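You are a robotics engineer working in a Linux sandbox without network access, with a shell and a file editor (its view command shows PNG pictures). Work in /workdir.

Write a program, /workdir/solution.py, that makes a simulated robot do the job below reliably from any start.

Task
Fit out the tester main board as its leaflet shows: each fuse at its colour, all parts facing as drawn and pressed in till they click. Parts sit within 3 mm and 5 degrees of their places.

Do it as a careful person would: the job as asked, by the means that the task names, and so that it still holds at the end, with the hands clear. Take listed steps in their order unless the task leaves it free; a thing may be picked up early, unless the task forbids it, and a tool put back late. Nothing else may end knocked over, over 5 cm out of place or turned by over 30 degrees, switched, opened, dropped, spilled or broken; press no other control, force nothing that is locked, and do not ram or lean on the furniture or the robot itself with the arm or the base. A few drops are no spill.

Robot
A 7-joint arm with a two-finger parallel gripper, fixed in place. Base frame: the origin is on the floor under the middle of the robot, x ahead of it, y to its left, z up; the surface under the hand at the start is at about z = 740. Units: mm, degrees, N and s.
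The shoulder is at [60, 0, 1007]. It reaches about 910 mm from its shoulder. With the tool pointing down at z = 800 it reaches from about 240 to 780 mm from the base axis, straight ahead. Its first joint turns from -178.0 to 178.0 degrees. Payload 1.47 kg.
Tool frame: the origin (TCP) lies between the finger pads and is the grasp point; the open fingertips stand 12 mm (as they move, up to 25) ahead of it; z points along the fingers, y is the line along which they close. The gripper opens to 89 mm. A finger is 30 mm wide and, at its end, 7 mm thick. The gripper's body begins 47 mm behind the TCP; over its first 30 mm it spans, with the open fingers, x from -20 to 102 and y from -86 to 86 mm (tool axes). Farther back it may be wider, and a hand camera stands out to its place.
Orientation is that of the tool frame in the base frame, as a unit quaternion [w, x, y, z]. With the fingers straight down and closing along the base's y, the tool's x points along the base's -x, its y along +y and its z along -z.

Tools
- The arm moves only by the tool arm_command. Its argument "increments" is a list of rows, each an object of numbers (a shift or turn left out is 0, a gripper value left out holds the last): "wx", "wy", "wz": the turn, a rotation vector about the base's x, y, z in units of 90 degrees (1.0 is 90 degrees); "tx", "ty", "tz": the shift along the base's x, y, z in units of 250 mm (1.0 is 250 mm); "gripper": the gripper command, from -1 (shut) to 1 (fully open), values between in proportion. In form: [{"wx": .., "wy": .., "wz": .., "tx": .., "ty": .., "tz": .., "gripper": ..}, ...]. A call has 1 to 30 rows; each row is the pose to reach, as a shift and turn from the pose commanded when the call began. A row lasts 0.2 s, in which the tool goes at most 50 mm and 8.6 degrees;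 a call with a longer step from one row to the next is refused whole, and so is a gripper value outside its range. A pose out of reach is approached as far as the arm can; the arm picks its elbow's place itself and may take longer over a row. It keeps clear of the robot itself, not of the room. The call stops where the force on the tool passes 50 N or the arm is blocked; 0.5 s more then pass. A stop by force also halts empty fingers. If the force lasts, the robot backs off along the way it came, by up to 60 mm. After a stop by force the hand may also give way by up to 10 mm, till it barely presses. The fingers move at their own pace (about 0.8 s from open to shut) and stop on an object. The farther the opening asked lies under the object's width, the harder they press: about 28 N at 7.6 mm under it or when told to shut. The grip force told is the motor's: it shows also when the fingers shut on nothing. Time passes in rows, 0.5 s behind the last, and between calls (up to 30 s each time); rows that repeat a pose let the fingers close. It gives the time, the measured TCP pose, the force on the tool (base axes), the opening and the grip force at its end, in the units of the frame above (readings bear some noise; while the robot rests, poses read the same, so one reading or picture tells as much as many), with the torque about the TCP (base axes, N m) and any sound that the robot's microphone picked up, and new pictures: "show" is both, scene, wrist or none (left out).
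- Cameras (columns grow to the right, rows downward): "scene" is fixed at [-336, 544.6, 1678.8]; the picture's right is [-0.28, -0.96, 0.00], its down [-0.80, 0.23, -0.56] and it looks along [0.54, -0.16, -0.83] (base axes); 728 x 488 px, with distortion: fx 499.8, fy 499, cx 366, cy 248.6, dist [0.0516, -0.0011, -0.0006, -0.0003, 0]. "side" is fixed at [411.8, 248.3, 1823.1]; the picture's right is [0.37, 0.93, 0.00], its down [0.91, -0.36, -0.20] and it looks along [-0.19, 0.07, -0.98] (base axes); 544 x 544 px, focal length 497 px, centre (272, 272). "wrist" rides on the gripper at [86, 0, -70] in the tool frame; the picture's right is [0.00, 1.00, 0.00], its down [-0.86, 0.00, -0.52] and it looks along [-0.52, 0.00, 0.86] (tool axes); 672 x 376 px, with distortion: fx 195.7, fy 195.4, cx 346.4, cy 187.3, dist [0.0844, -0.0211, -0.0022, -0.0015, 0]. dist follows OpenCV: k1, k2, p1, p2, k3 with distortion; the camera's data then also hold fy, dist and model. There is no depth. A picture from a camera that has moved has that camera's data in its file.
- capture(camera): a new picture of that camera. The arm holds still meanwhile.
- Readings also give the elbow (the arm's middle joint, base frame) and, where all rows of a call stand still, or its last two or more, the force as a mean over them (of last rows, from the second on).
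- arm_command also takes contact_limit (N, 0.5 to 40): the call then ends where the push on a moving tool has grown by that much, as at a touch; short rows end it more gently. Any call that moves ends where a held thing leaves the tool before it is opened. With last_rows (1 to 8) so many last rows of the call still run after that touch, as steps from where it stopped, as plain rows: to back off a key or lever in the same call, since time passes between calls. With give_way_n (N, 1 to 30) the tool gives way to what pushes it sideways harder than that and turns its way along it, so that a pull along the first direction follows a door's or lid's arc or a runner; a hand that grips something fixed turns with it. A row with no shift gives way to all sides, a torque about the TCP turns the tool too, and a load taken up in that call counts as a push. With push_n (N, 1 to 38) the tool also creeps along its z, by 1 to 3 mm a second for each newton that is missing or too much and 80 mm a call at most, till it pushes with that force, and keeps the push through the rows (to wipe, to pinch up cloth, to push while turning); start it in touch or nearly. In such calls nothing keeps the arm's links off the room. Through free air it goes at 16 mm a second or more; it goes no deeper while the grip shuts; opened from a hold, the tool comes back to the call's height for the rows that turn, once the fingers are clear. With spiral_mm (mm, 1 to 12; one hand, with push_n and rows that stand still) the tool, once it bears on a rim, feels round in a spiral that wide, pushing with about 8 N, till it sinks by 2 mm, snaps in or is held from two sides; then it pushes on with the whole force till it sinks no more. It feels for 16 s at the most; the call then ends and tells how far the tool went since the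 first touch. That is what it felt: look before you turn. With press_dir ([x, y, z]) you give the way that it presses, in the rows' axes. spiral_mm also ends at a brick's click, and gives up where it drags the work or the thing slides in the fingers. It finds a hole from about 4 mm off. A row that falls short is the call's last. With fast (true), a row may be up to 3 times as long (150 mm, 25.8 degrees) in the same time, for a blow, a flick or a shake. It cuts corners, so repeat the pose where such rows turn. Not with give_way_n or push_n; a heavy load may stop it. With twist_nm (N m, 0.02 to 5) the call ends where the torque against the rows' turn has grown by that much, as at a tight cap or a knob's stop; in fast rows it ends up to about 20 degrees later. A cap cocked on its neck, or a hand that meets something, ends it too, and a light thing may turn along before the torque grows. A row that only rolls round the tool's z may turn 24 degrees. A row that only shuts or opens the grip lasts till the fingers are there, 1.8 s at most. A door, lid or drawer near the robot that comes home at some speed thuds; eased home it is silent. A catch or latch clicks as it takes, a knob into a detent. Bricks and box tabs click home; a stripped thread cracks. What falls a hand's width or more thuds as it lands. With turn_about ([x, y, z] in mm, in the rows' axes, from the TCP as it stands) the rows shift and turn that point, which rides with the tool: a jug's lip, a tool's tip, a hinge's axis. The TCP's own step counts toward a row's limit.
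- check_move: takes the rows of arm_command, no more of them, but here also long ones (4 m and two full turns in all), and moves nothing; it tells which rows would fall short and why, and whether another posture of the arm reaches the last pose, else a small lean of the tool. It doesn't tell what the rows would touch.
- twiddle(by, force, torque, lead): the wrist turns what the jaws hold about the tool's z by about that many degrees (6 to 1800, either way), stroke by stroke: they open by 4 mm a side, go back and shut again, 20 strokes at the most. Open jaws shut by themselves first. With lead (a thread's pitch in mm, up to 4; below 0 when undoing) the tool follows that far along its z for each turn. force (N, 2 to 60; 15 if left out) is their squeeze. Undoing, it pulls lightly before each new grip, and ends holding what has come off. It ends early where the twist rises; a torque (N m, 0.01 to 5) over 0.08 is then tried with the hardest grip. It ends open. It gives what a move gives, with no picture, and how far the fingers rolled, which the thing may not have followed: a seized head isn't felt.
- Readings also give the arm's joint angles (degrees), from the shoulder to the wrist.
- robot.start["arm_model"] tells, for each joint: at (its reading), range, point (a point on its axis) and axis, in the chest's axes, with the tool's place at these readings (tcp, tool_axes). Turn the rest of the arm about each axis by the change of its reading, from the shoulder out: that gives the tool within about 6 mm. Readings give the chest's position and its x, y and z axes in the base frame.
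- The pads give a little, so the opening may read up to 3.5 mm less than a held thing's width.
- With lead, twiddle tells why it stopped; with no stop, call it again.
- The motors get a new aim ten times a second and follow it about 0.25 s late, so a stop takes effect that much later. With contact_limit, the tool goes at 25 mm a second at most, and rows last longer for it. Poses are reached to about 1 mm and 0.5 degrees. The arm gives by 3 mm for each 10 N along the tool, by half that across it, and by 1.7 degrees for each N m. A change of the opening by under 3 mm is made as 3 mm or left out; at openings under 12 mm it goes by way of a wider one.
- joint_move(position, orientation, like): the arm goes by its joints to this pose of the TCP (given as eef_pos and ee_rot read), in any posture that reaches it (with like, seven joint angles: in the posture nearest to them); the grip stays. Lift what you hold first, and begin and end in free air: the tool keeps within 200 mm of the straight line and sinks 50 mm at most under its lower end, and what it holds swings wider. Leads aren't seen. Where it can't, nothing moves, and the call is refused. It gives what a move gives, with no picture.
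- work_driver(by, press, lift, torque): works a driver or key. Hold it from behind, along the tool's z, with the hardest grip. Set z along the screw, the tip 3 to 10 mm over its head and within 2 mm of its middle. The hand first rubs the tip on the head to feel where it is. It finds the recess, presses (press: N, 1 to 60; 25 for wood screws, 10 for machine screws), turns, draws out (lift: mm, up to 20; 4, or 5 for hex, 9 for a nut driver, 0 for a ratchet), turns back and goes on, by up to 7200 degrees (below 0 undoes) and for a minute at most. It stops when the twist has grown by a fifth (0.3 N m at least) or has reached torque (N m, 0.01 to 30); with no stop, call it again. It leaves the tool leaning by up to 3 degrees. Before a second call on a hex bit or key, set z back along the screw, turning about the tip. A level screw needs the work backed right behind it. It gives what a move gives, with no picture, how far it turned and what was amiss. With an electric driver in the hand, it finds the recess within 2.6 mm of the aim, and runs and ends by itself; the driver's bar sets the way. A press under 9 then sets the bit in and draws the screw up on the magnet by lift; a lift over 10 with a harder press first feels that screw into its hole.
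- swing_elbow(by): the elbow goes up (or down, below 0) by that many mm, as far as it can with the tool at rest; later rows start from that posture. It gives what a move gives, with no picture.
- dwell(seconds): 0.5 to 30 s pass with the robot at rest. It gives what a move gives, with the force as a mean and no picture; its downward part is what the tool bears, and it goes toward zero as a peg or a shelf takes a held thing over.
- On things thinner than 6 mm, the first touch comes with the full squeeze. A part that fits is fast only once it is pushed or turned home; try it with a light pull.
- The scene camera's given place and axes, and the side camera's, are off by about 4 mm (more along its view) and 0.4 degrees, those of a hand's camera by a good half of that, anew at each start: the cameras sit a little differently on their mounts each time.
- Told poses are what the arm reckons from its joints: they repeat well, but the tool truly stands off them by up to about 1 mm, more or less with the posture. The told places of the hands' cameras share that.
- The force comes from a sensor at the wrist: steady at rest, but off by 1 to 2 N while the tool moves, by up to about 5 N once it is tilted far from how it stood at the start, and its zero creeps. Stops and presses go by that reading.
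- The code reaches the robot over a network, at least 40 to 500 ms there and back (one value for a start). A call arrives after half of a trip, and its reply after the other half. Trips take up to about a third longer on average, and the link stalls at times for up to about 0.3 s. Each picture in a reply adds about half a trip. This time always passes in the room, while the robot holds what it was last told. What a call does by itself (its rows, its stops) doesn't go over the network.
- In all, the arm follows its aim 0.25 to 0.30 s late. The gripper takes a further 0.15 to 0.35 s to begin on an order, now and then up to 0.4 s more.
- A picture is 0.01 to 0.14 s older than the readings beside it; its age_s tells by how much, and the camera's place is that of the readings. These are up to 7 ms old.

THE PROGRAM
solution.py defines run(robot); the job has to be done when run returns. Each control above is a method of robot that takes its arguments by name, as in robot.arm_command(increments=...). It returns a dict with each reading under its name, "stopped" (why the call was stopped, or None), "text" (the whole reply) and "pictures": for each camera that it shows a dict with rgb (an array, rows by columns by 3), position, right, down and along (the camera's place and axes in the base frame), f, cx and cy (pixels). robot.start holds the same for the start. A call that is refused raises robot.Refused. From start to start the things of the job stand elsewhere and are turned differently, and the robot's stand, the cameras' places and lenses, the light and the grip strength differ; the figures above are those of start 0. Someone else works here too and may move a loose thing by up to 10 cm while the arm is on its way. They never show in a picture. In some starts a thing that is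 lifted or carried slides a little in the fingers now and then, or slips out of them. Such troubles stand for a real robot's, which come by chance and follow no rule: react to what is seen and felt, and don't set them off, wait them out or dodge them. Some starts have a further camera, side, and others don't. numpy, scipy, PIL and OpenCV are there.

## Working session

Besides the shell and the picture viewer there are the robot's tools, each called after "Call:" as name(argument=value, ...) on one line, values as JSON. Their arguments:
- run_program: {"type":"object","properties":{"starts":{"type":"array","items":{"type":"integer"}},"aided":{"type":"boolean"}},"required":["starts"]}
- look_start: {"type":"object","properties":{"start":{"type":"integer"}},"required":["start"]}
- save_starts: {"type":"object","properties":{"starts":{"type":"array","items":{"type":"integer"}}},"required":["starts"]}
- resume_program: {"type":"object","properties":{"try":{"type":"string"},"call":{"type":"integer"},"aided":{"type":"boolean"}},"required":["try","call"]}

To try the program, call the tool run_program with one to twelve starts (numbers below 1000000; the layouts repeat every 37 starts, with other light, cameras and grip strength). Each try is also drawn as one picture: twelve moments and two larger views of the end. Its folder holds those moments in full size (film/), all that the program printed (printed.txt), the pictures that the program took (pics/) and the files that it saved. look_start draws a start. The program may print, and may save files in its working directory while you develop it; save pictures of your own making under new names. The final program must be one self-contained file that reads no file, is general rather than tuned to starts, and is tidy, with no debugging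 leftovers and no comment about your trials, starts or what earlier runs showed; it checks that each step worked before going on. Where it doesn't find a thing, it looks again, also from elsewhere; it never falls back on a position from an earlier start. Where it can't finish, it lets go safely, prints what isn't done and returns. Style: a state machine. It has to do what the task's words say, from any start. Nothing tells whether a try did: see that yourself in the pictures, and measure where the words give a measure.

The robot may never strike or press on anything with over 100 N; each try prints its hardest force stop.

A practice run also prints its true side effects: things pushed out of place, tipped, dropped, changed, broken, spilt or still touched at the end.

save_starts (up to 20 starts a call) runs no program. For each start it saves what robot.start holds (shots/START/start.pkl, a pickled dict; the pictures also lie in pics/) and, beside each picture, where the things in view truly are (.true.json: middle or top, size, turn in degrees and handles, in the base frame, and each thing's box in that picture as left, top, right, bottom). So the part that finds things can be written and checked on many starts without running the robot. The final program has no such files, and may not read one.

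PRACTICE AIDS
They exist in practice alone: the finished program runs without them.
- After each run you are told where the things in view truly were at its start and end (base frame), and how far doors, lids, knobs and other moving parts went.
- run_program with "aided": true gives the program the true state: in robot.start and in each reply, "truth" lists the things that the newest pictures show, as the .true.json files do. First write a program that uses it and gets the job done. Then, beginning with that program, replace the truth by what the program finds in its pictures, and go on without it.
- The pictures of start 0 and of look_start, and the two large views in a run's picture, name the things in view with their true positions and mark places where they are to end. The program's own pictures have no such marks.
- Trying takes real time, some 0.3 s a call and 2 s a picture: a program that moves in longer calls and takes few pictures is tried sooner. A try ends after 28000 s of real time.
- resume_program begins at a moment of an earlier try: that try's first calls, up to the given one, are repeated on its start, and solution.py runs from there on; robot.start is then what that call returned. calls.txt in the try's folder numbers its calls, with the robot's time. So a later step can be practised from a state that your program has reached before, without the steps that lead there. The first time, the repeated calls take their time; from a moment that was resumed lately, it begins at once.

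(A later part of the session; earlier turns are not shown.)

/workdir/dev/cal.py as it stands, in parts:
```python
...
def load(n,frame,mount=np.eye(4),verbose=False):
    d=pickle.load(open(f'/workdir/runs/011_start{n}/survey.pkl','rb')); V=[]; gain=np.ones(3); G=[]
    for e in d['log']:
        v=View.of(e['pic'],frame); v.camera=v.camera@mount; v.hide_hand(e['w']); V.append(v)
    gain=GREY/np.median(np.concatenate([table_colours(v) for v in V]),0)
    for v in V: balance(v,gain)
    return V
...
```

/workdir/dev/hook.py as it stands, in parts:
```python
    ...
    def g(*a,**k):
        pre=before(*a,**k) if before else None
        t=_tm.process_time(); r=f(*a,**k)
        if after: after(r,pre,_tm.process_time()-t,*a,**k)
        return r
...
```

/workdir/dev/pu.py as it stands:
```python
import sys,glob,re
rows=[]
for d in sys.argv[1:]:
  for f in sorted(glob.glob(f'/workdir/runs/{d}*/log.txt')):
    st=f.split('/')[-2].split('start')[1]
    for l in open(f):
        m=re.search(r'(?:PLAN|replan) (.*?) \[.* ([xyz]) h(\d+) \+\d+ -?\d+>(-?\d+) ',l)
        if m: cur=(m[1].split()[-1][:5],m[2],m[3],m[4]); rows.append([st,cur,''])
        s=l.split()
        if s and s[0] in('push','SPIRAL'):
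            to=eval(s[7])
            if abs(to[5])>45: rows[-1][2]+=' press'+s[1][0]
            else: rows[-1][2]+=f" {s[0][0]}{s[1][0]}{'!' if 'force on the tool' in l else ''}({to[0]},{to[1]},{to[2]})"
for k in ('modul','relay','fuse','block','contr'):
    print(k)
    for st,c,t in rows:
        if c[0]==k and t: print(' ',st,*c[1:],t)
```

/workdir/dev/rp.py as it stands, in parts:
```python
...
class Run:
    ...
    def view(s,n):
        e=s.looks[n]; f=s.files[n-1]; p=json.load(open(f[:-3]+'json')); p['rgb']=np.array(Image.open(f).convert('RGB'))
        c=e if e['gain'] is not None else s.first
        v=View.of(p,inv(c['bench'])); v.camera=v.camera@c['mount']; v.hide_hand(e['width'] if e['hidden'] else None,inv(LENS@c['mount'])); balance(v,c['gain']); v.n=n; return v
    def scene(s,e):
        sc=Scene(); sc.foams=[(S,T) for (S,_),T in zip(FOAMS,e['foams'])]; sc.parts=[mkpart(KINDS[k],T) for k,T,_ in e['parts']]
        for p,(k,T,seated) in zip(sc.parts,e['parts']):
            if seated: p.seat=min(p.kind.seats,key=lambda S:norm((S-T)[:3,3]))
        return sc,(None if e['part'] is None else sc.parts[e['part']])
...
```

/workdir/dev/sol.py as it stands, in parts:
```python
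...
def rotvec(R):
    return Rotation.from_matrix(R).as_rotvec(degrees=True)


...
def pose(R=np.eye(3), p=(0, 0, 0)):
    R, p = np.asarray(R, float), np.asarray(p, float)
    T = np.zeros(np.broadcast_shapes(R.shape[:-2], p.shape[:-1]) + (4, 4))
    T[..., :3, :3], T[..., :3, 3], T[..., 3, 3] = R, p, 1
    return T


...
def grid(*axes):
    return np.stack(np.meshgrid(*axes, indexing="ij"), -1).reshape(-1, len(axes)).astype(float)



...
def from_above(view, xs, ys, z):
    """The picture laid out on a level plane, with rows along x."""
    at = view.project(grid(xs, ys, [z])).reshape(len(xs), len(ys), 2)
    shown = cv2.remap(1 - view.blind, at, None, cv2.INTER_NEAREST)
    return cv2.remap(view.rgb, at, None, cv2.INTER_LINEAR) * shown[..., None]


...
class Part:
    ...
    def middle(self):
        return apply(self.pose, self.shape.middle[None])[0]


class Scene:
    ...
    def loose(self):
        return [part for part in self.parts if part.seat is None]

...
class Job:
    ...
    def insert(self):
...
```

Call:
resume_program(try="022_start20", call=42, aided=true)

```text
start 20: the program ran to its end; ended at 213 s after 111 calls; force stops 3, the hardest at 60 N; side effects: tb foam a is still touched; picture: runs/026_start20/film.png
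truly, at the start (base frame, mm): load module middle [447.0, 157.0, 754.0], turned 18.0 degrees; load module middle [636.0, 226.0, 754.0], turned -158.0 degrees; load module middle [296.0, 308.0, 754.0], turned -70.0 degrees; load module middle [498.0, 345.0, 752.0], turned 32.0 degrees; blue relay middle [173.0, 742.0, 751.0], turned 129.0 degrees; blue relay middle [377.0, 569.0, 765.0], turned -129.0 degrees; blue relay middle [277.0, 598.0, 756.0], turned -144.0 degrees; blue relay middle [297.0, 779.0, 751.0], turned -89.0 degrees; green blade fuse middle [138.0, 583.0, 765.0], turned 45.0 degrees; red blade fuse middle [151.0, 655.0, 765.0], turned -45.0 degrees; yellow blade fuse middle [256.0, 377.0, 744.0], turned -129.0 degrees; orange blade fuse middle [12.0, 607.0, 744.0], turned 30.0 degrees; green terminal block middle [659.0, 389.0, 747.0], turned -16.0 degrees; green terminal block middle [406.0, 370.0, 761.0], turned 122.0 degrees; green terminal block middle [543.0, 156.0, 747.0], turned -154.0 degrees; green terminal block middle [701.0, 319.0, 747.0], turned 69.0 degrees
truly, at the end (base frame, mm): load module middle [447.0, 157.0, 754.0], turned 18.0 degrees; load module middle [636.0, 226.0, 754.0], turned -158.0 degrees; load module middle [296.0, 308.0, 754.0], turned -70.0 degrees; load module middle [498.0, 345.0, 752.0], turned 32.0 degrees; blue relay middle [168.0, 749.0, 751.0], turned 137.0 degrees; blue relay middle [377.0, 569.0, 765.0], turned -129.0 degrees; blue relay middle [277.0, 598.0, 756.0], turned -144.0 degrees; blue relay middle [297.0, 779.0, 751.0], turned -89.0 degrees; green blade fuse middle [156.0, 605.0, 772.0], turned 44.0 degrees; red blade fuse middle [167.0, 674.0, 764.0], turned -46.0 degrees; yellow blade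 fuse middle [256.0, 377.0, 744.0], turned -129.0 degrees; orange blade fuse middle [12.0, 607.0, 744.0], turned 30.0 degrees; green terminal block middle [659.0, 389.0, 747.0], turned -16.0 degrees; green terminal block middle [406.0, 370.0, 761.0], turned 122.0 degrees; green terminal block middle [543.0, 156.0, 747.0], turned -154.0 degrees; green terminal block middle [701.0, 319.0, 747.0], turned 69.0 degrees
-0.4621425643202457
0 8.8 [[138,583,765],45,0,[748,782]] | [[141,588,766],45,6,[747,784]] [-1.4  1.2  3.6  0.6  0.3  0. ] [ 0.4  0.8 14. ] 8.8 99 
1 8.8 [[142,584,766],45,6,[747,784]] | [[140,582,767],45,4,[749,785]] [ 1.2 -1.1  3.7  0.8  0.  -0.4] [ 15.6 -11.5  38.1] 8.8 107 
2 8.4 [[140,587,767],45,4,[749,785]] | [[141,589,768],45,7,[749,787]] [-1.6  0.9  3.2  0.6  0.1  0.2] [-1.4 -0.6 16.4] 8.8 117 
3 8.4 [[144,584,768],45,7,[749,787]] | [[143,583,769],45,2,[751,786]] [ 2.1  0.1  3.6 -0.6 -0.2 -0.3] [ 17.3 -11.8  38.9] 8.8 130 
4 8.8 [[137,597,769],46,2,[751,786]] | [[144,586,769],45,16,[749,789]] [-1.   0.2  3.4 -0.   0.2  0.7] [-5.8 -0.3 42.2] 9.2 141 
5 8.4 [[144,586,769],45,16,[749,790]] | [[145,588,769],45,14,[749,789]] [ 1.2  2.8  3.6 -8.  -0.6 -0.1] [1.3 0.2 3.9] 8.4 149 stopped in row 2: the force on the tool passed its
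6 8.4 [[144,588,769],45,13,[749,789]] | [[146,593,769],45,21,[748,790]] [-1.5 -1.3  3.6 -0.1  0.1  0.4] [ 0.5 -5.3 19.8] 8.8 157 
7 8.4 [[147,591,769],45,21,[748,790]] | [[146,590,771],45,14,[750,791]] [ 0.2 -0.2  3.5  0.2  0.3 -0.6] [  8.1 -10.1  36.2] 8.8 166 
8 8.4 [[148,595,771],45,14,[751,791]] | [[150,597,770],45,26,[749,792]] [-0.7  4.1  3.4  0.5  0.5 -0.1] [-5.  11.1 36.6] 8.8 176 
9 8.4 [[144,590,770],45,26,[749,792]] | [[146,591,771],45,24,[749,792]] [-0.5 -0.6  3.2 -6.7 -0.3 -0.3] [ 2.8 -0.7  4.9] 8.4 189 stopped in row 2: the force on the tool passed its
10 8.4 [[146,590,771],46,23,[749,792]] | [[153,598,771],45,28,[749,793]] [-0.2  2.7  3.6  0.3 -0.  -0. ] [ 0.9 -2.3 17.3] 8.4 197 
11 8.4 [[150,597,771],45,28,[749,793]] | [[149,596,772],44,23,[750,793]] [-1.6 -1.4  3.5 -0.7  0.4 -0.1] [ 1.8 -9.  33.8] 7.2 207
```

```bash
cd /workdir/dev && export OMP_NUM_THREADS=1 OPENBLAS_NUM_THREADS=1 && cat > fo2.py <<'EOF'
from rp import *
ims=[]
for k in (0,1):
  acc2=[]
  for name in ('022_start1','022_start9','022_start20','015_start7','022_start13'):
    r=Run(name); e=r.first; F=e['foams'][k]
    V=[r.view(n) for n in range(1,20)]
    for v in V: v.camera=inv(F)@v.camera
    xs,ys=np.arange(-65,65,0.4),np.arange(-125,125,0.4)
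    acc=0;W=0
    for v in V:
        im=from_above(v,xs,ys,6); d=norm(grid(xs,ys,[6])-v.eye,axis=1).reshape(len(xs),len(ys)); w=(im.sum(2)>0)*(200/d)**14
        acc=acc+im*w[...,None]; W=W+w
    acc2.append(acc/(W[...,None]+1e-9)); print(k,name,F[:2,3].round(),rotvec(F[:3,:3])[2].round())
  m=np.median(acc2,0); g=m[...,0]; bg=np.median(g[20:-20,90:-90])
  n,lab,st,_=cv2.connectedComponentsWithStats((g<0.8*bg).astype(np.uint8))
  for y,x,h,w,ar in st[1:]:
      if 60<ar<12000: print('  ',np.round([xs[x]+w*.2-.2,ys[y]+h*.2-.2,w*.4,h*.4],1))
  ims.append((255*(m.clip(0,255)/255)**.75).astype(np.uint8).transpose(1,0,2)[::-1].copy())
Image.fromarray(np.hstack(ims)).save('/tmp/a.png')
EOF
python3 fo2.py 2>&1 | tail -50; cat ../src/30_view.py; cat ../src/16_paint.py; head -c 900 ../src/15_paint.py
```

```text
0 022_start1 [-255.  -24.] -0.0
0 022_start9 [-255.  -24.] 0.0
0 022_start20 [-255.  -24.] 0.0
0 015_start7 [-255.  -23.] -0.0
0 022_start13 [-247.  -30.] 9.0
   [   2.2 -122.6  107.6    5.2]
   [-32.2 -28.6  26.    3.6]
   [-32.    8.4  26.4   4. ]
   [-32.2  51.4  22.   15.6]
   [-32.2 101.4  22.   15.6]
   [  0.  -88.6  21.6  41.2]
   [31.8  8.6 26.8  3.6]
   [ 31.8 -28.6  26.    3.6]
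   [31.8 51.4 22.  16.4]
   [ 32.  101.2  21.6  16. ]
1 022_start1 [270.  -5.] -5.0
1 022_start9 [254.   7.] 0.0
1 022_start20 [255.   5.] -0.0
1 015_start7 [255.   5.] -0.0
1 022_start13 [254.   6.] 0.0
   [-55.  105.6   6.8   3.2]
   [-56.  118.6   4.8  12.4]
   [-32.  -71.4  29.6   8.4]
   [-32.2 -24.6  29.2   8.4]
   [-32.   23.2  23.2  19.2]
   [-31.8  73.2  23.6  19.2]
   [ 32.  -71.4  29.6   8.4]
   [ 31.8 -24.6  29.2   8.4]
   [32.  73.4 24.  19.6]
   [32.  23.4 23.2 18.8]

# ---------------------------------------------------------------- pictures

def finger_tip(width):
    """How far the fingertips stand ahead of the TCP at an opening."""
    return np.sqrt(55 ** 2 - (width / 2 - 8.9) ** 2) - 30


@lru_cache(None)
def finger_shape(width):
    tip, inner = finger_tip(width), width / 2
    pieces = (((-15.5, 15.5), (inner, inner + 7), (tip - 44, tip)),
              ((-10, 10), (inner, inner + 15), (tip - 44, tip - 9)),
              ((-16, 16), (inner, inner + 19), (tip - 58, tip - 42)),
              ((-16, 16), (10, inner + 10), (-65, tip - 58)),
              ((-7, 7), (inner, inner + 34), (-70, tip - 52)),
              ((-7, 7), (inner, 59 + 0.3 * width), (-80, tip - 61)))
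    return Shape(*[box("black", x, side * np.array(y), z) for x, y, z in pieces for side in (-1, 1)])


PALM = Shape(box("white", (-27, 27), (-53, 53), (-80, -47)),
             box("white", (-38, 38), (-53, 53), (-160, -80)),
             box("black", (-57, -38), (-18, 18), (-122, -82)),
             box("black", (38, 85), (-15, 15), (-125, -92)),
             box("black", (78, 110), (-17, 17), (-102, -63)),
             box("white", (-38, 38), (-58, 38), (-180, -160)),
             box("white", (-40, 40), (-40, 40), (-250, -180)))
LENS = pose([[0, -0.856, -0.517], [1, 0, 0], [0, -0.517, 0.856]], (85.5, 0, -70.35))


def distort(xy, lens):
    k1, k2, p1, p2 = lens[:4]
    x, y = xy[..., 0], xy[..., 1]
    r = x * x + y * y
    k = 1 + np.minimum(r, 3.5) * (k1 + np.minimum(r, 3.5) * k2)
    return np.stack([x * k + 2 * p1 * x * y + p2 * (r + 2 * x * x),
                     y * k + p1 * (r + 2 * y * y) + 2 * p2 * x * y], -1)


@lru_cache(None)
def pixel_rays(size, focal, centre, lens):
    """The ray of every pixel in the camera's frame, scaled to depth 1."""
    xy = goal = (np.dstack(np.indices(size)[::-1]) - centre) / focal
    for _ in range(8 * any(lens)):
        xy = xy + 0.9 * (goal - distort(xy, lens))
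    return np.dstack([xy, np.ones(size)]).astype(np.float32)


class View:
    """A picture, the camera that took it, and the pixels that are of no use."""

    def __init__(self, rgb, camera, focal, centre, lens=(0, 0, 0, 0)):
        self.rgb, self.camera, self.focal, self.centre, self.lens = rgb, camera, focal, centre, lens
        self.size = rgb.shape[:2]
        self.blind = np.zeros(self.size, np.uint8)

    @classmethod
    def of(cls, picture, frame):
        u, _, v = np.linalg.svd(np.transpose([picture["right"], picture["down"], picture["along"]]))
        return cls(picture["rgb"].astype(np.float32), frame @ pose(u @ v, picture["position"]),
                   (picture["f"], picture.get("fy", picture["f"])), (picture["cx"], picture["cy"]),
                   tuple(picture.get("dist", (0, 0, 0, 0))))

    @property
    def eye(self):
        return self.camera[:3, 3]

    @property
    def rays(self):
        return pixel_rays(self.size, self.focal, self.centre, self.lens)

    def pixels(self, local):
        xy = np.clip(local[..., :2] / np.maximum(local[..., 2:], 1e-3), -3, 3)
        return ((distort(xy, self.lens) if any(self.lens) else xy) * self.focal + self.centre).astype(np.float32)

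    def local(self, points):
        return (points - self.eye) @ self.camera[:3, :3]

    def project(self, points):
        return self.pixels(self.local(points))

    def spots(self, points):
        """Row and column of each point, and whether the picture shows that pixel."""
        at = np.rint(self.project(points)[..., ::-1]).astype(int)
        inside = np.clip(at, 0, np.subtract(self.size, 1))
        spot = inside[..., 0], inside[..., 1]
        return spot, (at == inside).all(-1) & (self.blind[spot] == 0)

    def hide_hand(self, width, tool=inv(LENS)):
        """Marks the hand's own pixels as blind; `tool` is its pose in the camera's frame."""
        for corners in apply(tool, finger_shape(round(width)).corners) if width is not None else ():
            cv2.fillConvexPoly(self.blind, cv2.convexHull(self.pixels(corners).astype(np.int32)), 1)
        self.blind[int(self.centre[1] + 0.72 * self.focal[1]):] = 1
        self.blind = cv2.dilate(self.blind, np.ones((5, 5), np.uint8))

    def patch(self, point, radius, scale):
        """The picture round a point, as a plain camera aimed at it would see it."""
        way = unit(point - self.eye)
        right = unit(np.cross(self.camera[:3, 1], way))
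        camera = pose(np.transpose([right, np.cross(way, right), way]), self.eye)
        half, focal = int(radius * scale), scale * norm(point - self.eye)
        xy = (np.dstack(np.indices((2 * half, 2 * half))[::-1]) - half) / focal
        rays = np.dstack([xy, np.ones(xy.shape[:2])]).astype(np.float32)
        at = self.pixels(rays @ (camera[:3, :3].T @ self.camera[:3, :3]))
        blind = cv2.remap(self.blind, at, None, cv2.INTER_NEAREST, borderValue=1)
        rgb = cv2.remap(self.rgb, at, None, cv2.INTER_CUBIC, borderMode=cv2.BORDER_REPLICATE)
        return Patch(rgb, camera, focal, blind, rays)

    def draw(self, bodies):
        """Depth and paint at every pixel of bodies that are given as (shape, pose)."""
        depth, paint = np.full(self.size, 1e4, np.float32), np.zeros(self.size, np.uint8)
        for shape, T in bodies:
            camera = (inv(T) @ self.camera).astype(np.float32)
            local = self.local(apply(T, shape.corners))
            at = self.pixels(local)
            near = local[..., 2].min(1) < 0.5 * norm(shape.high - shape.low, axis=1)
            first = np.where(near[:, None], 0, np.maximum(at.min(1) - 4, 0)).astype(int)
            last = np.where(near[:, None], 9999, np.maximum(at.max(1) + 5, 0)).astype(int)
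            for i in np.flatnonzero((last > 0).all(1) & (first < self.size[::-1]).all(1)):
                window = np.s_[first[i, 1]:last[i, 1], first[i, 0]:last[i, 0]]
                reach = cut(shape.low[i], shape.high[i], camera[:3, 3], self.rays[window] @ camera[:3, :3].T)[0]
                nearer = reach < depth[window]
                depth[window][nearer], paint[window][nearer] = reach[nearer], shape.paint[i]
        return depth, paint

    def evidence(self, bodies, paints=slice(None)):
        """Depth of the known bodies, and at each pixel how much each paint beats theirs."""
        depth, paint = self.draw(bodies)
        colour = colour_numbers(self.rgb)
        gain = colour_table()[:, paints][colour] - colour_table()[colour, paint][..., None]
        return depth, np.clip(gain, -3, 3) * (self.blind == 0)[..., None]

    def edges(self, shape, T, step, reach, depth=None):
        """Matches the shape's visible edges with the picture's, up to `reach` pixels away.

        Gives the points, how their misses grow as they move, the misses and their weights.
        """
        points, along, owner = shape.wire(step)
        keep = shape.sharp[owner] & self.spots(apply(T, points))[1]
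        points, along, owner = points[keep], along[keep], owner[keep]
        eye = apply(inv(T), self.eye[None])[0]
        across = np.cross(unit(points - eye), along)
        (a, box_a, face_a), (b, box_b, face_b) = (
            shape.cast(eye, points + side * unit(across) - eye) for side in (-0.3, 0.3))
        gap = 2 / norm(points - eye, axis=1)
        a, b = np.minimum(a, 9), np.minimum(b, 9)
        keep = (norm(across, axis=1) > 0.25) & (np.minimum(a, b) > 1 - gap)
        keep &= (box_a == owner) & (a < 9) | (box_b == owner) & (b < 9)
        keep &= (shape.paint[box_a] != shape.paint[box_b]) | (face_a != face_b) | (abs(a - b) > 2 * gap)
        if depth is not None:
            placed = apply(T, points)
            keep &= self.local(placed)[:, 2] < depth[self.spots(placed)[0]] + 2
        points, along = apply(T, points[keep]), along[keep] @ T[:3, :3].T
        if not len(points):
            return points, points, points[:, 0], points[:, 0]
        at = self.project(points)
        slope = self.project(points[:, None] + np.eye(3)) - at[:, None]
        tangent = unit((along[:, None] @ slope)[:, 0])
        normal = tangent[:, ::-1] * [1, -1]
        offsets = np.arange(-reach - 1, reach + 1.01, 0.5)
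        line = at[:, None] + normal[:, None] * offsets[:, None]
        profile = sum(cv2.remap(self.rgb, (line + side * tangent[:, None]).astype(np.float32), None,
                                cv2.INTER_CUBIC, borderMode=cv2.BORDER_REPLICATE) for side in (-1, 0, 1)) / 3
        steep = norm(profile[:, 2:] - profile[:, :-2], axis=2)
        before, here, after, offsets = steep[:, :-2], steep[:, 1:-1], steep[:, 2:], offsets[2:-2]
        merit = here * (here >= np.maximum(before, after)) * np.exp(-(offsets / reach) ** 2)
        best = np.arange(len(at)), merit.argmax(1)
        shift = 0.25 * (before - after)[best] / np.minimum((before + after - 2 * here)[best], -1e-6)
        weight = np.minimum(here[best] / 25, 1) * (merit[best] > 3)
        return points, (slope @ normal[..., None])[..., 0], offsets[best[1]] + np.clip(shift, -1, 1), weight


class Patch(View):
    """A small undistorted cut-out of a view."""

    def __init__(self, rgb, camera, focal, blind, rays):
        super().__init__(rgb, camera, (focal, focal), (len(rgb) // 2,) * 2)
        self.blind, self.own_rays = blind, rays
        self.blind[[0, -1]] = self.blind[:, [0, -1]] = 1
        self.depth = self.gain = None

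    @property
    def rays(self):
        return self.own_rays

    def match(self, shape, poses, step):
        """For each pose, the evidence for the shape's colours and the area shown, in square mm."""
        points, normals, paints = shape.skin(step)
        relative = inv(self.camera) @ poses
        way = unit(-(relative[:, None, :3, 3] @ relative[:, :3, :3])[:, 0] - shape.middle)
        area = (way @ normals.T) * shape.exposure(step)[(way @ shape.DIRECTIONS.T).argmax(1)]
        area *= np.clip(4 * way @ unit(normals).T - 0.6, 0, 1)  # at a grazing angle a face mirrors other things
        x, y, z = relative[:, :3].swapaxes(0, 1).astype(np.float32) @ np.c_[points, np.ones(len(points))].T.astype(np.float32)
        size, zoom = len(self.rgb), np.float32(self.focal[0]) / z
        column, row = (np.clip(v * zoom + (size // 2 + 0.5), 0, size - 1).astype(np.int32) for v in (x, y))
        spot = row * size + column
        area *= z < self.depth.take(spot) + 1.5
        return (area * self.gain.take(spot * len(PAINTS) + paints)).sum(1), area.sum(1)

    def against(self, bodies):
        """Sets the known bodies that a shape is to be told from."""
        self.depth, self.gain = self.evidence(bodies)
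        self.depth[self.blind > 0] = 0
        return self

    def central(self, paint):
        """The evidence for a paint in the middle of the patch."""
        middle = slice(len(self.rgb) // 2 - 3, len(self.rgb) // 2 + 4)
        return np.maximum(self.gain[middle, middle, paint], 0).mean()


def robust_solve(rows, misses, weights, scale, prior, pull=0):
    """Least squares that discounts misses well over `scale`; `prior` holds each unknown near `pull`."""
    x = np.zeros(rows.shape[1])
    for _ in range(4):
        weighted = rows.T * (weights / (1 + ((misses - rows @ x) / scale) ** 2))
        x = np.linalg.solve(weighted @ rows + np.diag(prior), weighted @ misses + prior * pull)
    return x


def twist_rows(points, slopes, pivot):
    """How misses grow with a shift, and with a turn about the pivot."""
    return np.c_[slopes, np.radians(np.cross(points - pivot, slopes))]

PAINT = {name: i for i, name in enumerate(PAINTS)}
GREY, LEVELS = 150, 48


def tones(rgb):
    r, g, b = np.moveaxis(rgb / 255 + 0.06, -1, 0)
    return np.stack([np.log((r + g + b) / 3), np.log(r / g), np.log(b / g)], -1)


@lru_cache(None)
def colour_table():
    """Log likelihood of every quantised colour under every paint."""
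    level = ((np.arange(LEVELS) + 0.5) / LEVELS) ** 1.5 * 300
    tone = tones(grid(level, level, level))[:, None]
    table = []
    for mixture in map(np.array, PAINTS.values()):
        weight, mean, spread = mixture[:, 0], mixture[:, 1:4], mixture[:, 4:]
        bells = np.exp(-0.5 * (((tone - mean) / spread) ** 2).sum(-1)) / spread.prod(1)
        table.append(np.log(bells @ weight + 0.3))
    return np.array(table, np.float32).T.copy()


def colour_numbers(rgb):
    level = np.minimum((np.maximum(rgb, 0) / 300) ** (1 / 1.5) * LEVELS, LEVELS - 1).astype(int)
    return level @ [LEVELS ** 2, LEVELS, 1]



# ---------------------------------------------------------------- colours

# How each paint looks when the table is mid grey: mixtures of normal distributions, given as
# weight, then mean and spread of (log brightness, log red/green, log blue/green).
PAINTS = {
    "anything": [(0.49, -0.85, 0.00, 0.00, 0.49, 0.03, 0.03), (0.32, -0.64, 0.16, -0.22, 0.14, 0.03, 0.03),
                 (0.13, -1.97, 0.06, -0.08, 0.34, 0.07, 0.09), (0.06, -1.05, -0.18, -0.13, 0.20, 0.04, 0.04)],
    "table": [(0.77, -0.56, -0.01, -0.01, 0.18, 0.03, 0.03), (0.12, -1.07, 0.00, -0.01, 0.21, 0.04, 0.04),
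              (0.02, -0.82, 0.03, -0.04, 0.25, 0.12, 0.10), (0.01, -1.54, 0.03, -0.03, 0.26, 0.09, 0.07),
              (0.08, -1.30, 0.00, 0.00, 0.40, 0.05, 0.06)],
    "white": [(0.93, -0.34, 0.00, 0.00, 0.21, 0.02, 0.03), (0.07, -1.07, -0.02, -0.07, 0.37, 0.07, 0.06)],
    "black": [(0.52, -1.69, 0.01, 0
```

View /tmp/a.png

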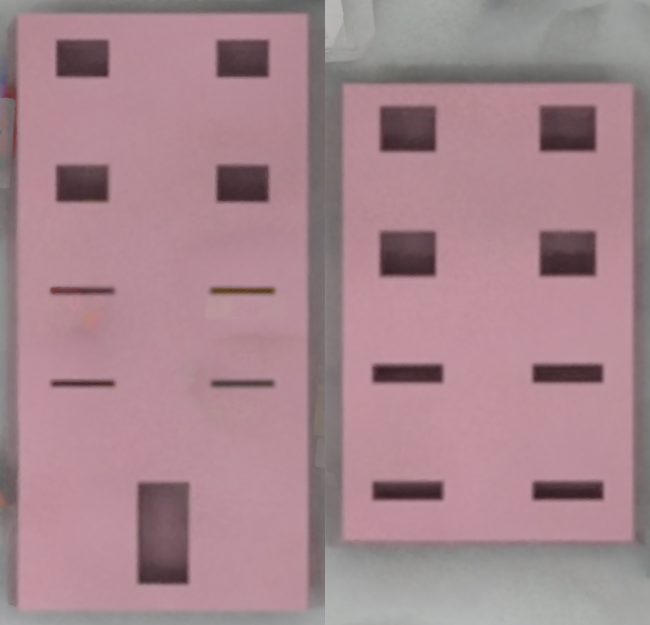

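```bash
cd /workdir && for r in 016_start8 017_start8; do tail -22 runs/$r/solution.py | awk '/^def run/{p=1} p'; cat runs/$r/printed.txt | cut -c1-150 | head -30; done; python3 dev/pu.py 015 | cut -c1-170 | head -90
```

```text
def run(robot):
    p0=np.array(robot.start['eef_pos']); c,s=np.cos(np.radians(45)),np.sin(np.radians(45)); B=np.array([[c,-s,0],[s,c,0],[0,0,1]])
    def show(t,r):
        ex=[l[:110] for l in r['text'].split('\n') if l.split(':')[0] not in ('time','mean force','eef_pos','ee_rot','contact_force','torque','grip_width','grasp_force','joint angles','elbow','chest position','chest axes') and not l.startswith('joints allow')]
        print(t,(B@(r['eef_pos']-p0)).round(1),(B@r['contact_force']).round(0),r['grip_width'],r['grasp_force'],round(r['time'],1),ex)
    show('s',robot.start)
    for i in range(14):
        r=robot.arm_command(increments=[{'tz':-1/250},{'tz':-2/250},{'tz':-2/250}]); show(i,r)
        if r['stopped'] or r['contact_force'][2]>42 or 'snap' in r['text']: break
s [0. 0. 0.] [0. 0. 0.] 29.0 28.4 935.9 []
0 [-0.  -0.1 -1.2] [0. 0. 0.] 29.0 28.0 937.1 []
1 [ 0.1 -0.1 -3.2] [ 0. -0.  2.] 29.0 27.5 938.4 []
2 [ 0.1 -0.1 -3.3] [ 1. -2.  5.] 29.0 28.0 939.6 []
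3 [-0.  -0.4 -5.4] [ 1. -2.  5.] 29.0 28.0 940.9 []
4 [-0.  -0.6 -8.2] [ 0. -3.  5.] 29.0 27.9 942.2 []
5 [-0.  -0.6 -8.2] [ 1. -4.  8.] 29.0 27.8 943.5 []
6 [-0.1 -0.4 -9.4] [ 2. -5. 10.] 29.0 27.4 944.7 []
7 [ -0.1  -0.4 -10.1] [ 2. -6. 13.] 29.0 27.8 946.0 []
8 [ -0.1  -0.2 -10.6] [ 3. -7. 16.] 29.0 27.8 947.2 []
9 [ -0.3  -0.3 -14.7] [ 2. -5. 12.] 29.0 27.4 948.4 ['heard: snap']
def run(robot):
    p0=np.array(robot.start['eef_pos']); c,s=np.cos(np.radians(45)),np.sin(np.radians(45)); B=np.array([[c,-s,0],[s,c,0],[0,0,1]])
    def show(t,r):
        ex=[l[:110] for l in r['text'].split('\n') if l.split(':')[0] not in ('time','mean force','eef_pos','ee_rot','contact_force','torque','grip_width','grasp_force','joint angles','elbow','chest position','chest axes') and not l.startswith('joints allow')]
        print(t,(B@(r['eef_pos']-p0)).round(1),(B@r['contact_force']).round(0),r['grip_width'],r['grasp_force'],round(r['time'],1),ex)
    show('s',robot.start)
    for i in range(14):
        r=robot.arm_command(increments=[{'tz':-1/250},{'tz':-2/250},{'tz':-2/250}]); show(i,r)
        if r['stopped'] or r['contact_force'][2]>42 or 'snap' in r['text']: break
s [0. 0. 0.] [0. 0. 1.] 0.0 22.5 949.8 []
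0 [-0.   0.6 -0.1] [ 1. -0.  5.] 0.0 21.5 951.0 []
1 [-0.   0.6 -0.1] [ 1. -0.  8.] 0.0 22.0 952.3 []
2 [-0.   1.6 -0.4] [ 1. -1. 11.] 0.0 21.7 953.6 []
3 [ 0.   2.1 -0.5] [ 3. -2. 15.] 0.0 22.4 954.9 []
4 [-0.1  2.2 -0.6] [ 2. -4. 19.] 0.0 22.1 956.1 []
5 [-0.1  2.5 -0.4] [ 3. -5. 23.] 0.0 22.3 957.5 []
6 [-0.1  2.7 -0.5] [ 3. -6. 25.] 0.0 21.8 958.7 []
7 [-0.1  3.  -0.6] [ 4. -8. 29.] 0.0 22.6 960.0 []
8 [-0.3  3.  -0.7] [ 6. -9. 33.] 0.0 22.3 961.2 []
9 [-0.3  3.4 -0.9] [  6. -10.  37.] 0.0 21.5 962.4 []
10 [-0.3  3.7 -1. ] [  6. -12.  40.] 0.0 21.8 963.7 []
11 [-0.4  3.7 -1.2] [  6. -14.  44.] 0.0 21.8 964.9 []
modul
  3 x 15 8  pT(-1,-0.3,1)
  3 x 15 8  pT!(-0.1,0.3,0.3)
  3 x 10 -23  pT(0.1,0.4,0)
  3 x 14 8  pT(0.2,0,0)
  5 x 15 8  pF!(-0.2,-0.2,6.3) ST(0.2,-1.5,0.1)
  5 x 15 8  pT(0,0.1,0.7)
  5 x 15 8  pT(-0.2,-0.2,0.5)
  5 y 7 53  pT(-0.7,0.1,-0.7)
  7 x 15 8  pT!(0,-0.8,-0.6)
  7 x 15 8  pT!(0,-0.1,-0.3)
  7 x 15 8  pT(-0.3,-0.5,0.2)
  7 x 15 8  pT(-0.8,0.1,1.1)
  8 x 15 8  pT(-0.2,-0.7,0.1)
  8 x 15 8  pT(-0.2,-0.6,0.1)
  8 x 11 0  pT(-0.1,-0.1,0.1)
  8 x 15 8  pT(-0.2,-0.7,0.1)
relay
  3 x 18 -3  pF(-0.1,0.5,1.8) pressF
  3 x 18 0  pF(-0.4,-0.7,5.9) ST(1.7,-3.9,-2.2)
  3 x 18 0  pT(-0.2,-0.2,0.3)
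  3 y 17 -30  pT(-0.4,0.3,0.8)
  3 x 18 -8  pT(0.6,0.2,0.2)
  5 x 18 -8  pT(-0.2,-0.3,-0.5)
  5 x 18 -8  pT(-0.1,0.3,0.8)
  5 x 18 -8  pT(0,-0.1,-0.1)
  5 x 18 -8  pT(-0.1,0.2,0.1)
  7 x 18 -8  pT(0,0.1,-0.1)
  7 x 18 -8  pT(0.2,-0.3,-0.2)
  7 x 17 -30  pT(0.9,0,0.3)
  7 x 18 -8  pT(0.2,0,0)
  8 x 18 1  pF!(-1,1.9,6) SF(0.3,1.2,1.4) pressF
  8 x 18 0  pT(0,0.9,0.2)
  8 x 18 -8  pT(-0.2,0.1,-0.2)
  8 x 18 0  pT!(-0.2,0.2,0.1)
  8 x 18 -10  pF(-0.1,0.3,-1) pressF
fuse
  3 x 8 30  pF(-1,1.3,9) pressF
  3 x 8 -30  pF(0,-0.8,8.9) pressF
  3 x 7 -37  pF(-0.2,1.9,4.6) pressF
  3 x 12 0  pT(0,0,-0.4)
  3 x 7 -30  pF(-0.3,1.8,3.2) pressF
  3 x 12 0  pT(-0.5,0.4,0)
  3 x 8 -30  pT(-0.2,1,-0.7)
  3 x 7 -37  pT(-0.4,0.7,-0.8)
  5 x 12 0  pF!(0,2,8.6) pressF
  5 x 7 60  pF!(-0.1,2.5,2.8) pressF
  5 x 12 0  pT(0,0.1,0.4)
  5 x 7 -30  pT(0.1,1.1,-0.6)
  5 x 8 -30  pT(-0.1,0.6,-0.6)
  7 x 8 -30  pT(-0.4,1,-0.1)
  7 x 7 -30  pF!(-0.2,2.3,1.5) pressF
  7 x 12 0  pT(0.1,0,-0.1)
  7 x 8 -30  pT(0.2,2,-0.3)
  8 x 12 0  pF!(-0.1,1.2,2.5) pressF
  8 x 12 0  pT(-0.5,0.7,0.9)
  8 x 6 -38  pF(-0.2,1.4,1) pressF
  8 x 10 0  pT(-0.2,1.3,0.4)
  8 x 7 -45  pT(-0.7,1.4,-2)
  8 x 6 -45  pF(0.1,2.3,2.1) pressF
  8 x 10 0  pT(0.1,0.8,-0.4)
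block
  3 x 16 0  pT!(0.6,1.1,1.4)
  3 x 16 2  pF(0.2,-0.1,1.1) pressT
  3 x 16 0  pT(0.6,0.8,1.6)
  3 x 16 0  pT!(0.8,1,1.4)
  5 x 15 -8  pT(-0.1,1.5,1.5)
  5 x 15 -8  pT!(-0.3,1,1.2)
  5 x 10 -37  pT(0.1,0.1,0.8)
  8 x 16 0  pT!(-0.3,0.9,0.9)
  8 x 16 0  pT!(-0.1,0.4,1.3)
  8 x 15 -8  pT!(0.4,0.8,1.4)
  8 x 16 0  pT!(0,1,1.5)
contr
  5 x 13 0  pF!(-0.1,-0.2,6.7) ST(-0.3,-0.9,0.4)
  8 y 8 0  pF!(1.4,0.7,1.6) pT(9.7,0.3,12.4)
```

```bash
cd /workdir && grep -h "seat " runs/015_start*/log.txt | cut -c1-110; tail -3 runs/015_start8/calls.txt | cut -c1-200; python3 - <<'EOF'
import pickle
s=pickle.load(open('/workdir/shots/0/start.pkl','rb')); print(s.keys()); print(s['arm_model'])
EOF
grep -n "mean force" -r runs/0*/printed.txt | head -3 | cut -c1-400
```

```text
  seat True controller [0,-0.9,0.5,-1.8,-0.1,0.1] q 3.48 rev 0.56
  seat True terminal block [0.1,1,0.4,0.6,0.2,-0.3] q 3.26 rev 0.86
  seat True terminal block [0.1,1.2,0.6,1.1,-0.4,0.3] q 3.17 rev 0.85
  seat True terminal block [-0.1,1.3,0.8,1.5,-0.2,0.2] q 3.15 rev 0.87
  seat True red fuse [-0,0,-0.5,0.3,-0,0.1] q 2.80 rev 1.00
  seat True orange fuse [0.3,-0.2,-0.4,0.1,-0.1,-0.1] q 3.52 rev 1.00
  seat True green fuse [-0.5,0.1,-0.6,-0.2,-0.7,-0.1] q 2.79 rev 1.00
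  seat True relay [0.1,0.1,-0.5,0.2,-0.3,-0.8] q 3.63 rev 0.98
  seat True relay [0.3,0.1,-0.3,-0.2,-0.2,-0.4] q 3.70 rev 0.98
  seat True relay [-0.6,0.2,-0.3,-0.6,-0.1,0.4] q 3.69 rev 0.98
  seat True relay [-0.4,0.4,-0.2,-1,-0.3,-0] q 3.71 rev 0.99
  seat True load module [-1.1,0.7,-0.8,1.2,4,1.8] q 1.83 rev 0.52
  seat True load module [-0.4,0.6,0.1,-0.6,0.1,0.5] q 2.56 rev 0.49
  seat True load module [-0.3,0.8,0.2,1,0.4,-0.5] q 2.59 rev 0.47
  seat True load module [-0,0.7,0.1,2.4,-0.3,-1.6] q 2.10 rev 0.49
  seat True controller [-0.3,-0.5,0.3,0.3,-1.3,-0.1] q 3.28 rev 0.56
  seat True terminal block [-0.1,0.7,1.3,-0.6,-0.4,-0.4] q 2.83 rev 0.88
  seat True terminal block [0.1,0.9,0.8,0.2,-0.3,0] q 2.85 rev 0.85
  seat True terminal block [-0.1,0.8,1,-0.2,0.2,-0] q 2.65 rev 0.86
  seat True terminal block [-0.5,0.7,0.7,-0.3,0.3,0.2] q 2.67 rev 0.87
  seat True orange fuse [-0,-0.2,0.1,-0,-0.3,-0.6] q 3.22 rev 1.00
  seat True green fuse [-0.7,-0.1,-0.2,-0.5,-0.4,-0.2] q 2.53 rev 1.00
  seat True yellow fuse [-0.6,-0.3,0,-0.7,0.3,-0.2] q 3.34 rev 1.00
  seat True red fuse [-0.6,-0.3,0,-0.3,0.4,0.5] q 2.71 rev 1.00
  seat True relay [-0.6,-2,1.4,-1.6,-0.4,-0.4] q 2.51 rev 0.99
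  seat True relay [-0.5,0.6,0.2,0.4,-0.2,-0.1] q 3.44 rev 0.98
  seat True relay [-0.2,0.6,0.3,0.3,-0.1,-0.3] q 3.35 rev 0.98
  seat True relay [-0.6,0.7,0.2,-1.5,0.4,-0.9] q 3.67 rev 0.99
  seat True load module [-0.6,0.9,0.6,2.1,-0.1,-0.1] q 2.22 rev 0.42
  seat True load module [-0.4,0.7,0.3,0.5,0.2,0.2] q 2.38 rev 0.45
  seat True load module [-0.3,0.9,0.5,1.2,0.3,-0.3] q 2.27 rev 0.44
  seat True load module [-0.6,1.2,-0.8,1.7,-0.7,-0.6] q 1.53 rev 0.45
1018 1586.9 s capture
1019 1589.0 s arm_command
1020 1590.2 s arm_command
dict_keys(['stopped', 'text', 'time', 'eef_pos', 'ee_rot', 'contact_force', 'torque', 'grip_width', 'grasp_force', 'joint angles', 'elbow', 'chest position', 'chest axes', 'pictures', 'arm_model'])
{'at': [39.05, 1.47, 2.03, 101.69, -0.04, 76.82, -138.92], 'range': [[-175.0, 175.0], [-116.0, 118.0], [-175.0, 175.0], [-3.0, 181.0], [-175.0, 175.0], [-95.0, 178.0], [-175.0, 175.0]], 'point': [[60.0, 0.0, 0.0], [60.0, 0.0, 0.0], [65.8, 4.7, 292.9], [105.4, 39.2, 291.6], [370.1, 269.9, 289.1], [370.1, 269.9, 289.1], [427.4, 319.9, 192.1]], 'axis': [[0.0, 0.0, 1.0], [-0.63, 0.7766, 0.0], [0.0199, 0.0161, 0.9997], [-0.6571, 0.7538, 0.0009], [0.7339, 0.64, -0.2276], [-0.6572, 0.7537, 0.0003], [0.0001, 0.0005, -1.0]], 'slides': [False, False, False, False, False, False, False], 'tcp': [427.4, 320.0, 42.3], 'tool_axes': [[-1.0, 0.0, -0.0001], [0.0, 1.0, 0.0005], [0.0001, 0.0005, -1.0]]}
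runs/008_start0/printed.txt:3:grip [  73.2  -120.05   23.53] F [0.  0.  0.1] w 30.0 28.2 t 11.7 ['mean force: [-0.09, 0.0, 0.08]']
runs/008_start0/printed.txt:4:lift [  72.85 -119.84   85.93] F [-0.28 -0.   -0.4 ] w 30.0 27.8 t 15.5 ['mean force: [-0.24, 0.22, -0.44]']
runs/008_start0/printed.txt:6:pre [ 3.76 61.39 49.13] F [-0.35  0.21 -0.2 ] w 30.0 27.9 t 27.0 ['mean force: [-0.18, 0.4, -0.21]']
```

```bash
cd /workdir && cat dev/lg.py | head -30; grep -h "swing" runs/015_start*/log.txt | cut -c1-120 | head -20; grep -n "PLAN None" runs/015_start5/log.txt | head -3; python3 - <<'EOF'
import sys; sys.path.insert(0,'/workdir/dev')
import os; os.chdir('/workdir/dev')
from rp import *
r=Run('015_start5'); e=[e for e in r.E if e['tag']=='plan'][-1]; sc,_=r.scene(e)
for p in sc.loose(): print(p.kind.name,p.middle.round(),p.pose[:3,:3].round(2).tolist())
print(inv(e['bench'])@[60,0,1007,1])
EOF
```

```text
import sys,glob,re
"""condensed log: drops the lines of steps that went as planned"""
for d in sys.argv[1:]:
  for f in sorted(glob.glob(f'/workdir/runs/{d}*/log.txt')):
    print('=====',f.split('/')[-2]); groups=[[]]
    for l in open(f):
        if 'PLAN' in l or l.startswith(('END','SURVEY')): groups.append([])
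        groups[-1].append(l.rstrip())
    ok=0
    for g in groups:
        keep=[]
        for l in g[1:] if g and 'PLAN' in g[0] else g:
            s=l.split()
            if s[0]=='confirm' and s[2]=='True' and max(map(abs,eval(s[3])))<2.5: continue
            if s[0]=='inhand' and max(map(abs,eval(s[2])))<1.5 and float(s[4])+2.5*float(s[6])>2: continue
            if s[0]=='push' and s[1]=='True': continue
            if s[0]=='seat' and s[1]=='True': continue
            if s[0]=='swing' and s[1]=='True' and 'heard' not in l: continue
            keep.append(l.replace('np.float64','').replace('stopped in row','stop').replace(': the force on the tool chang',''))
        if keep:
            if ok: print(f'({ok} fine)'); ok=0
            print('\n'.join(x[:175] for x in ([g[0]] if 'PLAN' in g[0] else [])+keep))
        else: ok+=bool(g)
  swing True [36,0,-2,149,-32,7,40] [51,0,-17,149,-32,7,40] []
  swing False [-6,20,5,126,75,51,-136] [14,11,2,134,86,17,70] []
  swing True [40,1,-2,147,-37,9,49] [55,1,-17,147,-35,9,48] []
  swing False [98,20,-18,129,92,-16,121] [71,4,-10,137,41,23,118] []
  swing False [88,18,-9,122,115,-20,94] [74,4,-5,141,56,3,127] []
  swing False [78,15,0,118,125,-25,80] [71,-5,-7,143,25,10,154] []
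  swing True [31,-2,6,146,-49,43,-59] [13,-2,25,146,-49,42,-59] []
  swing True [49,-2,-2,150,43,11,-60] [34,-2,13,150,45,11,-61] []
  swing True [42,1,-0,146,44,14,-64] [14,1,28,146,44,14,-65] []
  swing True [72,-0,-1,145,47,24,-85] [56,-0,15,145,47,24,-86] []
  swing True [61,2,3,147,35,8,-45] [45,2,18,147,34,8,-44] []
  swing True [45,1,-9,142,37,44,-20] [29,1,7,142,37,44,-19] []
  swing True [78,-2,2,143,-23,55,140] [63,-2,17,142,-22,55,140] []
  swing False [43,-6,9,152,-159,11,-15] [108,52,13,66,-39,95,142] []
  swing True [9,-2,2,145,0,36,-64] [27,-2,-17,145,-1,36,-63] []
  swing True [103,0,-30,144,-51,80,148] [69,0,4,144,-51,80,148] []
149:[1061s] PLAN None cpu1
151:[1111s] PLAN None cpu1
153:[1165s] PLAN None cpu1
controller [ -86. -130.   -5.] [[-0.02, 1.0, -0.01], [-1.0, -0.02, -0.01], [-0.01, 0.01, 1.0]]
yellow fuse [-163.   90.  -11.] [[0.98, 0.01, -0.19], [-0.19, 0.06, -0.98], [0.0, 1.0, 0.06]]
terminal block [232. 119.  -7.] [[-0.05, -0.0, 1.0], [1.0, -0.0, 0.05], [0.0, 1.0, 0.0]]
[ 112.86 -542.64  252.54    1.  ]
```

```bash
cd /workdir/dev && export OMP_NUM_THREADS=1 OPENBLAS_NUM_THREADS=1 && cat pl.py | head -50; grep -n "yellow fuse \[-171" ../runs/015_start3/log.txt | cut -c1-150 | head
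```

```text
from det import *
class FakeRobot:
    def __init__(s,n): s.start=pickle.load(open(f'/workdir/shots/{n}/start.pkl','rb'))
def world(n):
    arm=Arm(FakeRobot(n)); arm.use_bench(C[n][0]); sc=Scene(); sc.foams=[(S,T) for (S,_),T in zip(FOAMS,pickle.load(open(f'/tmp/foam{n}.pkl','rb')))]
    sc.parts=[mkpart(KINDS[k],T) for k,T,bad,q in pickle.load(open(f'/tmp/det{n}.pkl','rb'))]; return arm,sc
def desc(p):
    g=p.grasp; a=p.part.pose@g['pose']; b=p.goal@g['pose']; lean=lambda T:f"{np.degrees(np.arccos(-T[2,2]))*np.sign(T[2,0]+1e-6):.0f}"
    return f"{'SKEW ' if np.isnan(g['width']) else ''}{'xyz'[abs(g['pose'][:3,1]).argmax()]} h{g['hold']:.0f} +{g['opening']-g['span']} {lean(a)}>{lean(b)} s{p.score:.1f} "+('IN' if p.seat is not None else f"park{p.goal[:2,3].round().astype(int).tolist()} up{p.goal[2,:3].round().astype(int).tolist()}".replace(' ',''))
if __name__=='__main__':
    for n in map(int,sys.argv[2:]):
        arm,sc=world(n); t=time.time(); moves=0; job=Job.__new__(Job); job.arm,job.scene=arm,sc
        for step in STEPS:
            for it in range(30):
                due=[p for p in sc.loose() if p.kind in step]
                if not due: break
                plan=job.next_plan(due)
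                if not plan: [sc.parts.remove(p) for p in due]; print(n,'STUCK',[(p.kind.name,p.middle.round(),p.pose[2,:3].round(1)) for p in due]); continue
                p=plan.part; p.moves+=1
                if plan.score<float(sys.argv[1]): print(n,p.kind.name[-8:],p.middle.round().astype(int),p.pose[2,:3].round(1),desc(plan))
                p.pose,p.seat=plan.goal,plan.seat; moves+=1; sc.parts.remove(p); sc.parts.insert(0,p)
        print(n,'moves',moves,'time',round(time.time()-t),flush=True)
137:[971s] PLAN yellow fuse [-171,11,-7] up[-0.2,1.0,0.0] x h9 +8 -17>-11 s-3.6 park[-89,-128]up[0,1,0] cpu1 q 3.85 l 2745
138:[973s] PLAN yellow fuse [-171,11,-7] up[-0.2,1.0,0.0] x h9 +8 17>11 s-3.9 park[-89,-128]up[0,1,0] cpu1 q 3.85 l 2745
146:[1029s] PLAN yellow fuse [-171,11,-7] up[-0.2,1.0,0.0] x h9 +8 15>4 s-5.1 park[-157,-121]up[0,1,0] cpu1 q 3.85 l 2745
147:[1031s] PLAN yellow fuse [-171,11,-7] up[-0.2,1.0,0.0] x h9 +8 -15>-4 s-5.4 park[-89,-130]up[0,1,0] cpu1 q 3.85 l 2745
148:[1032s] PLAN yellow fuse [-171,11,-7] up[-0.2,1.0,0.0] x h5 +14 28>26 s-6.5 park[-89,-128]up[0,1,0] cpu2 q 3.85 l 2745
149:[1036s] PLAN yellow fuse [-171,11,-7] up[-0.2,1.0,0.0] x h5 +14 -28>-26 s-7.2 park[-157,-121]up[0,1,0] cpu2 q 3.85 l 2745
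150:[1040s] PLAN yellow fuse [-171,11,-7] up[-0.2,1.0,0.0] x h6 +8 -24>-19 s-8.1 park[-89,-130]up[0,1,0] cpu2 q 3.85 l 2745
151:[1043s] PLAN yellow fuse [-171,11,-7] up[-0.2,1.0,0.0] x h5 +14 31>27 s-8.5 park[-157,-121]up[0,1,0] cpu3 q 3.85 l 2745
153:[1094s] PLAN yellow fuse [-171,10,-7] up[0.2,-1.0,0.0] x h5 +8 -35>-33 s-6.9 park[-159,-127]up[0,-1,0] cpu3 q 4.03 l 2694
154:[1107s] PLAN yellow fuse [-171,10,-7] up[0.2,-1.0,0.0] x h5 +4 42>41 s-8.2 park[-159,-123]up[0,-1,0] cpu2 q 4.03 l 2694
```

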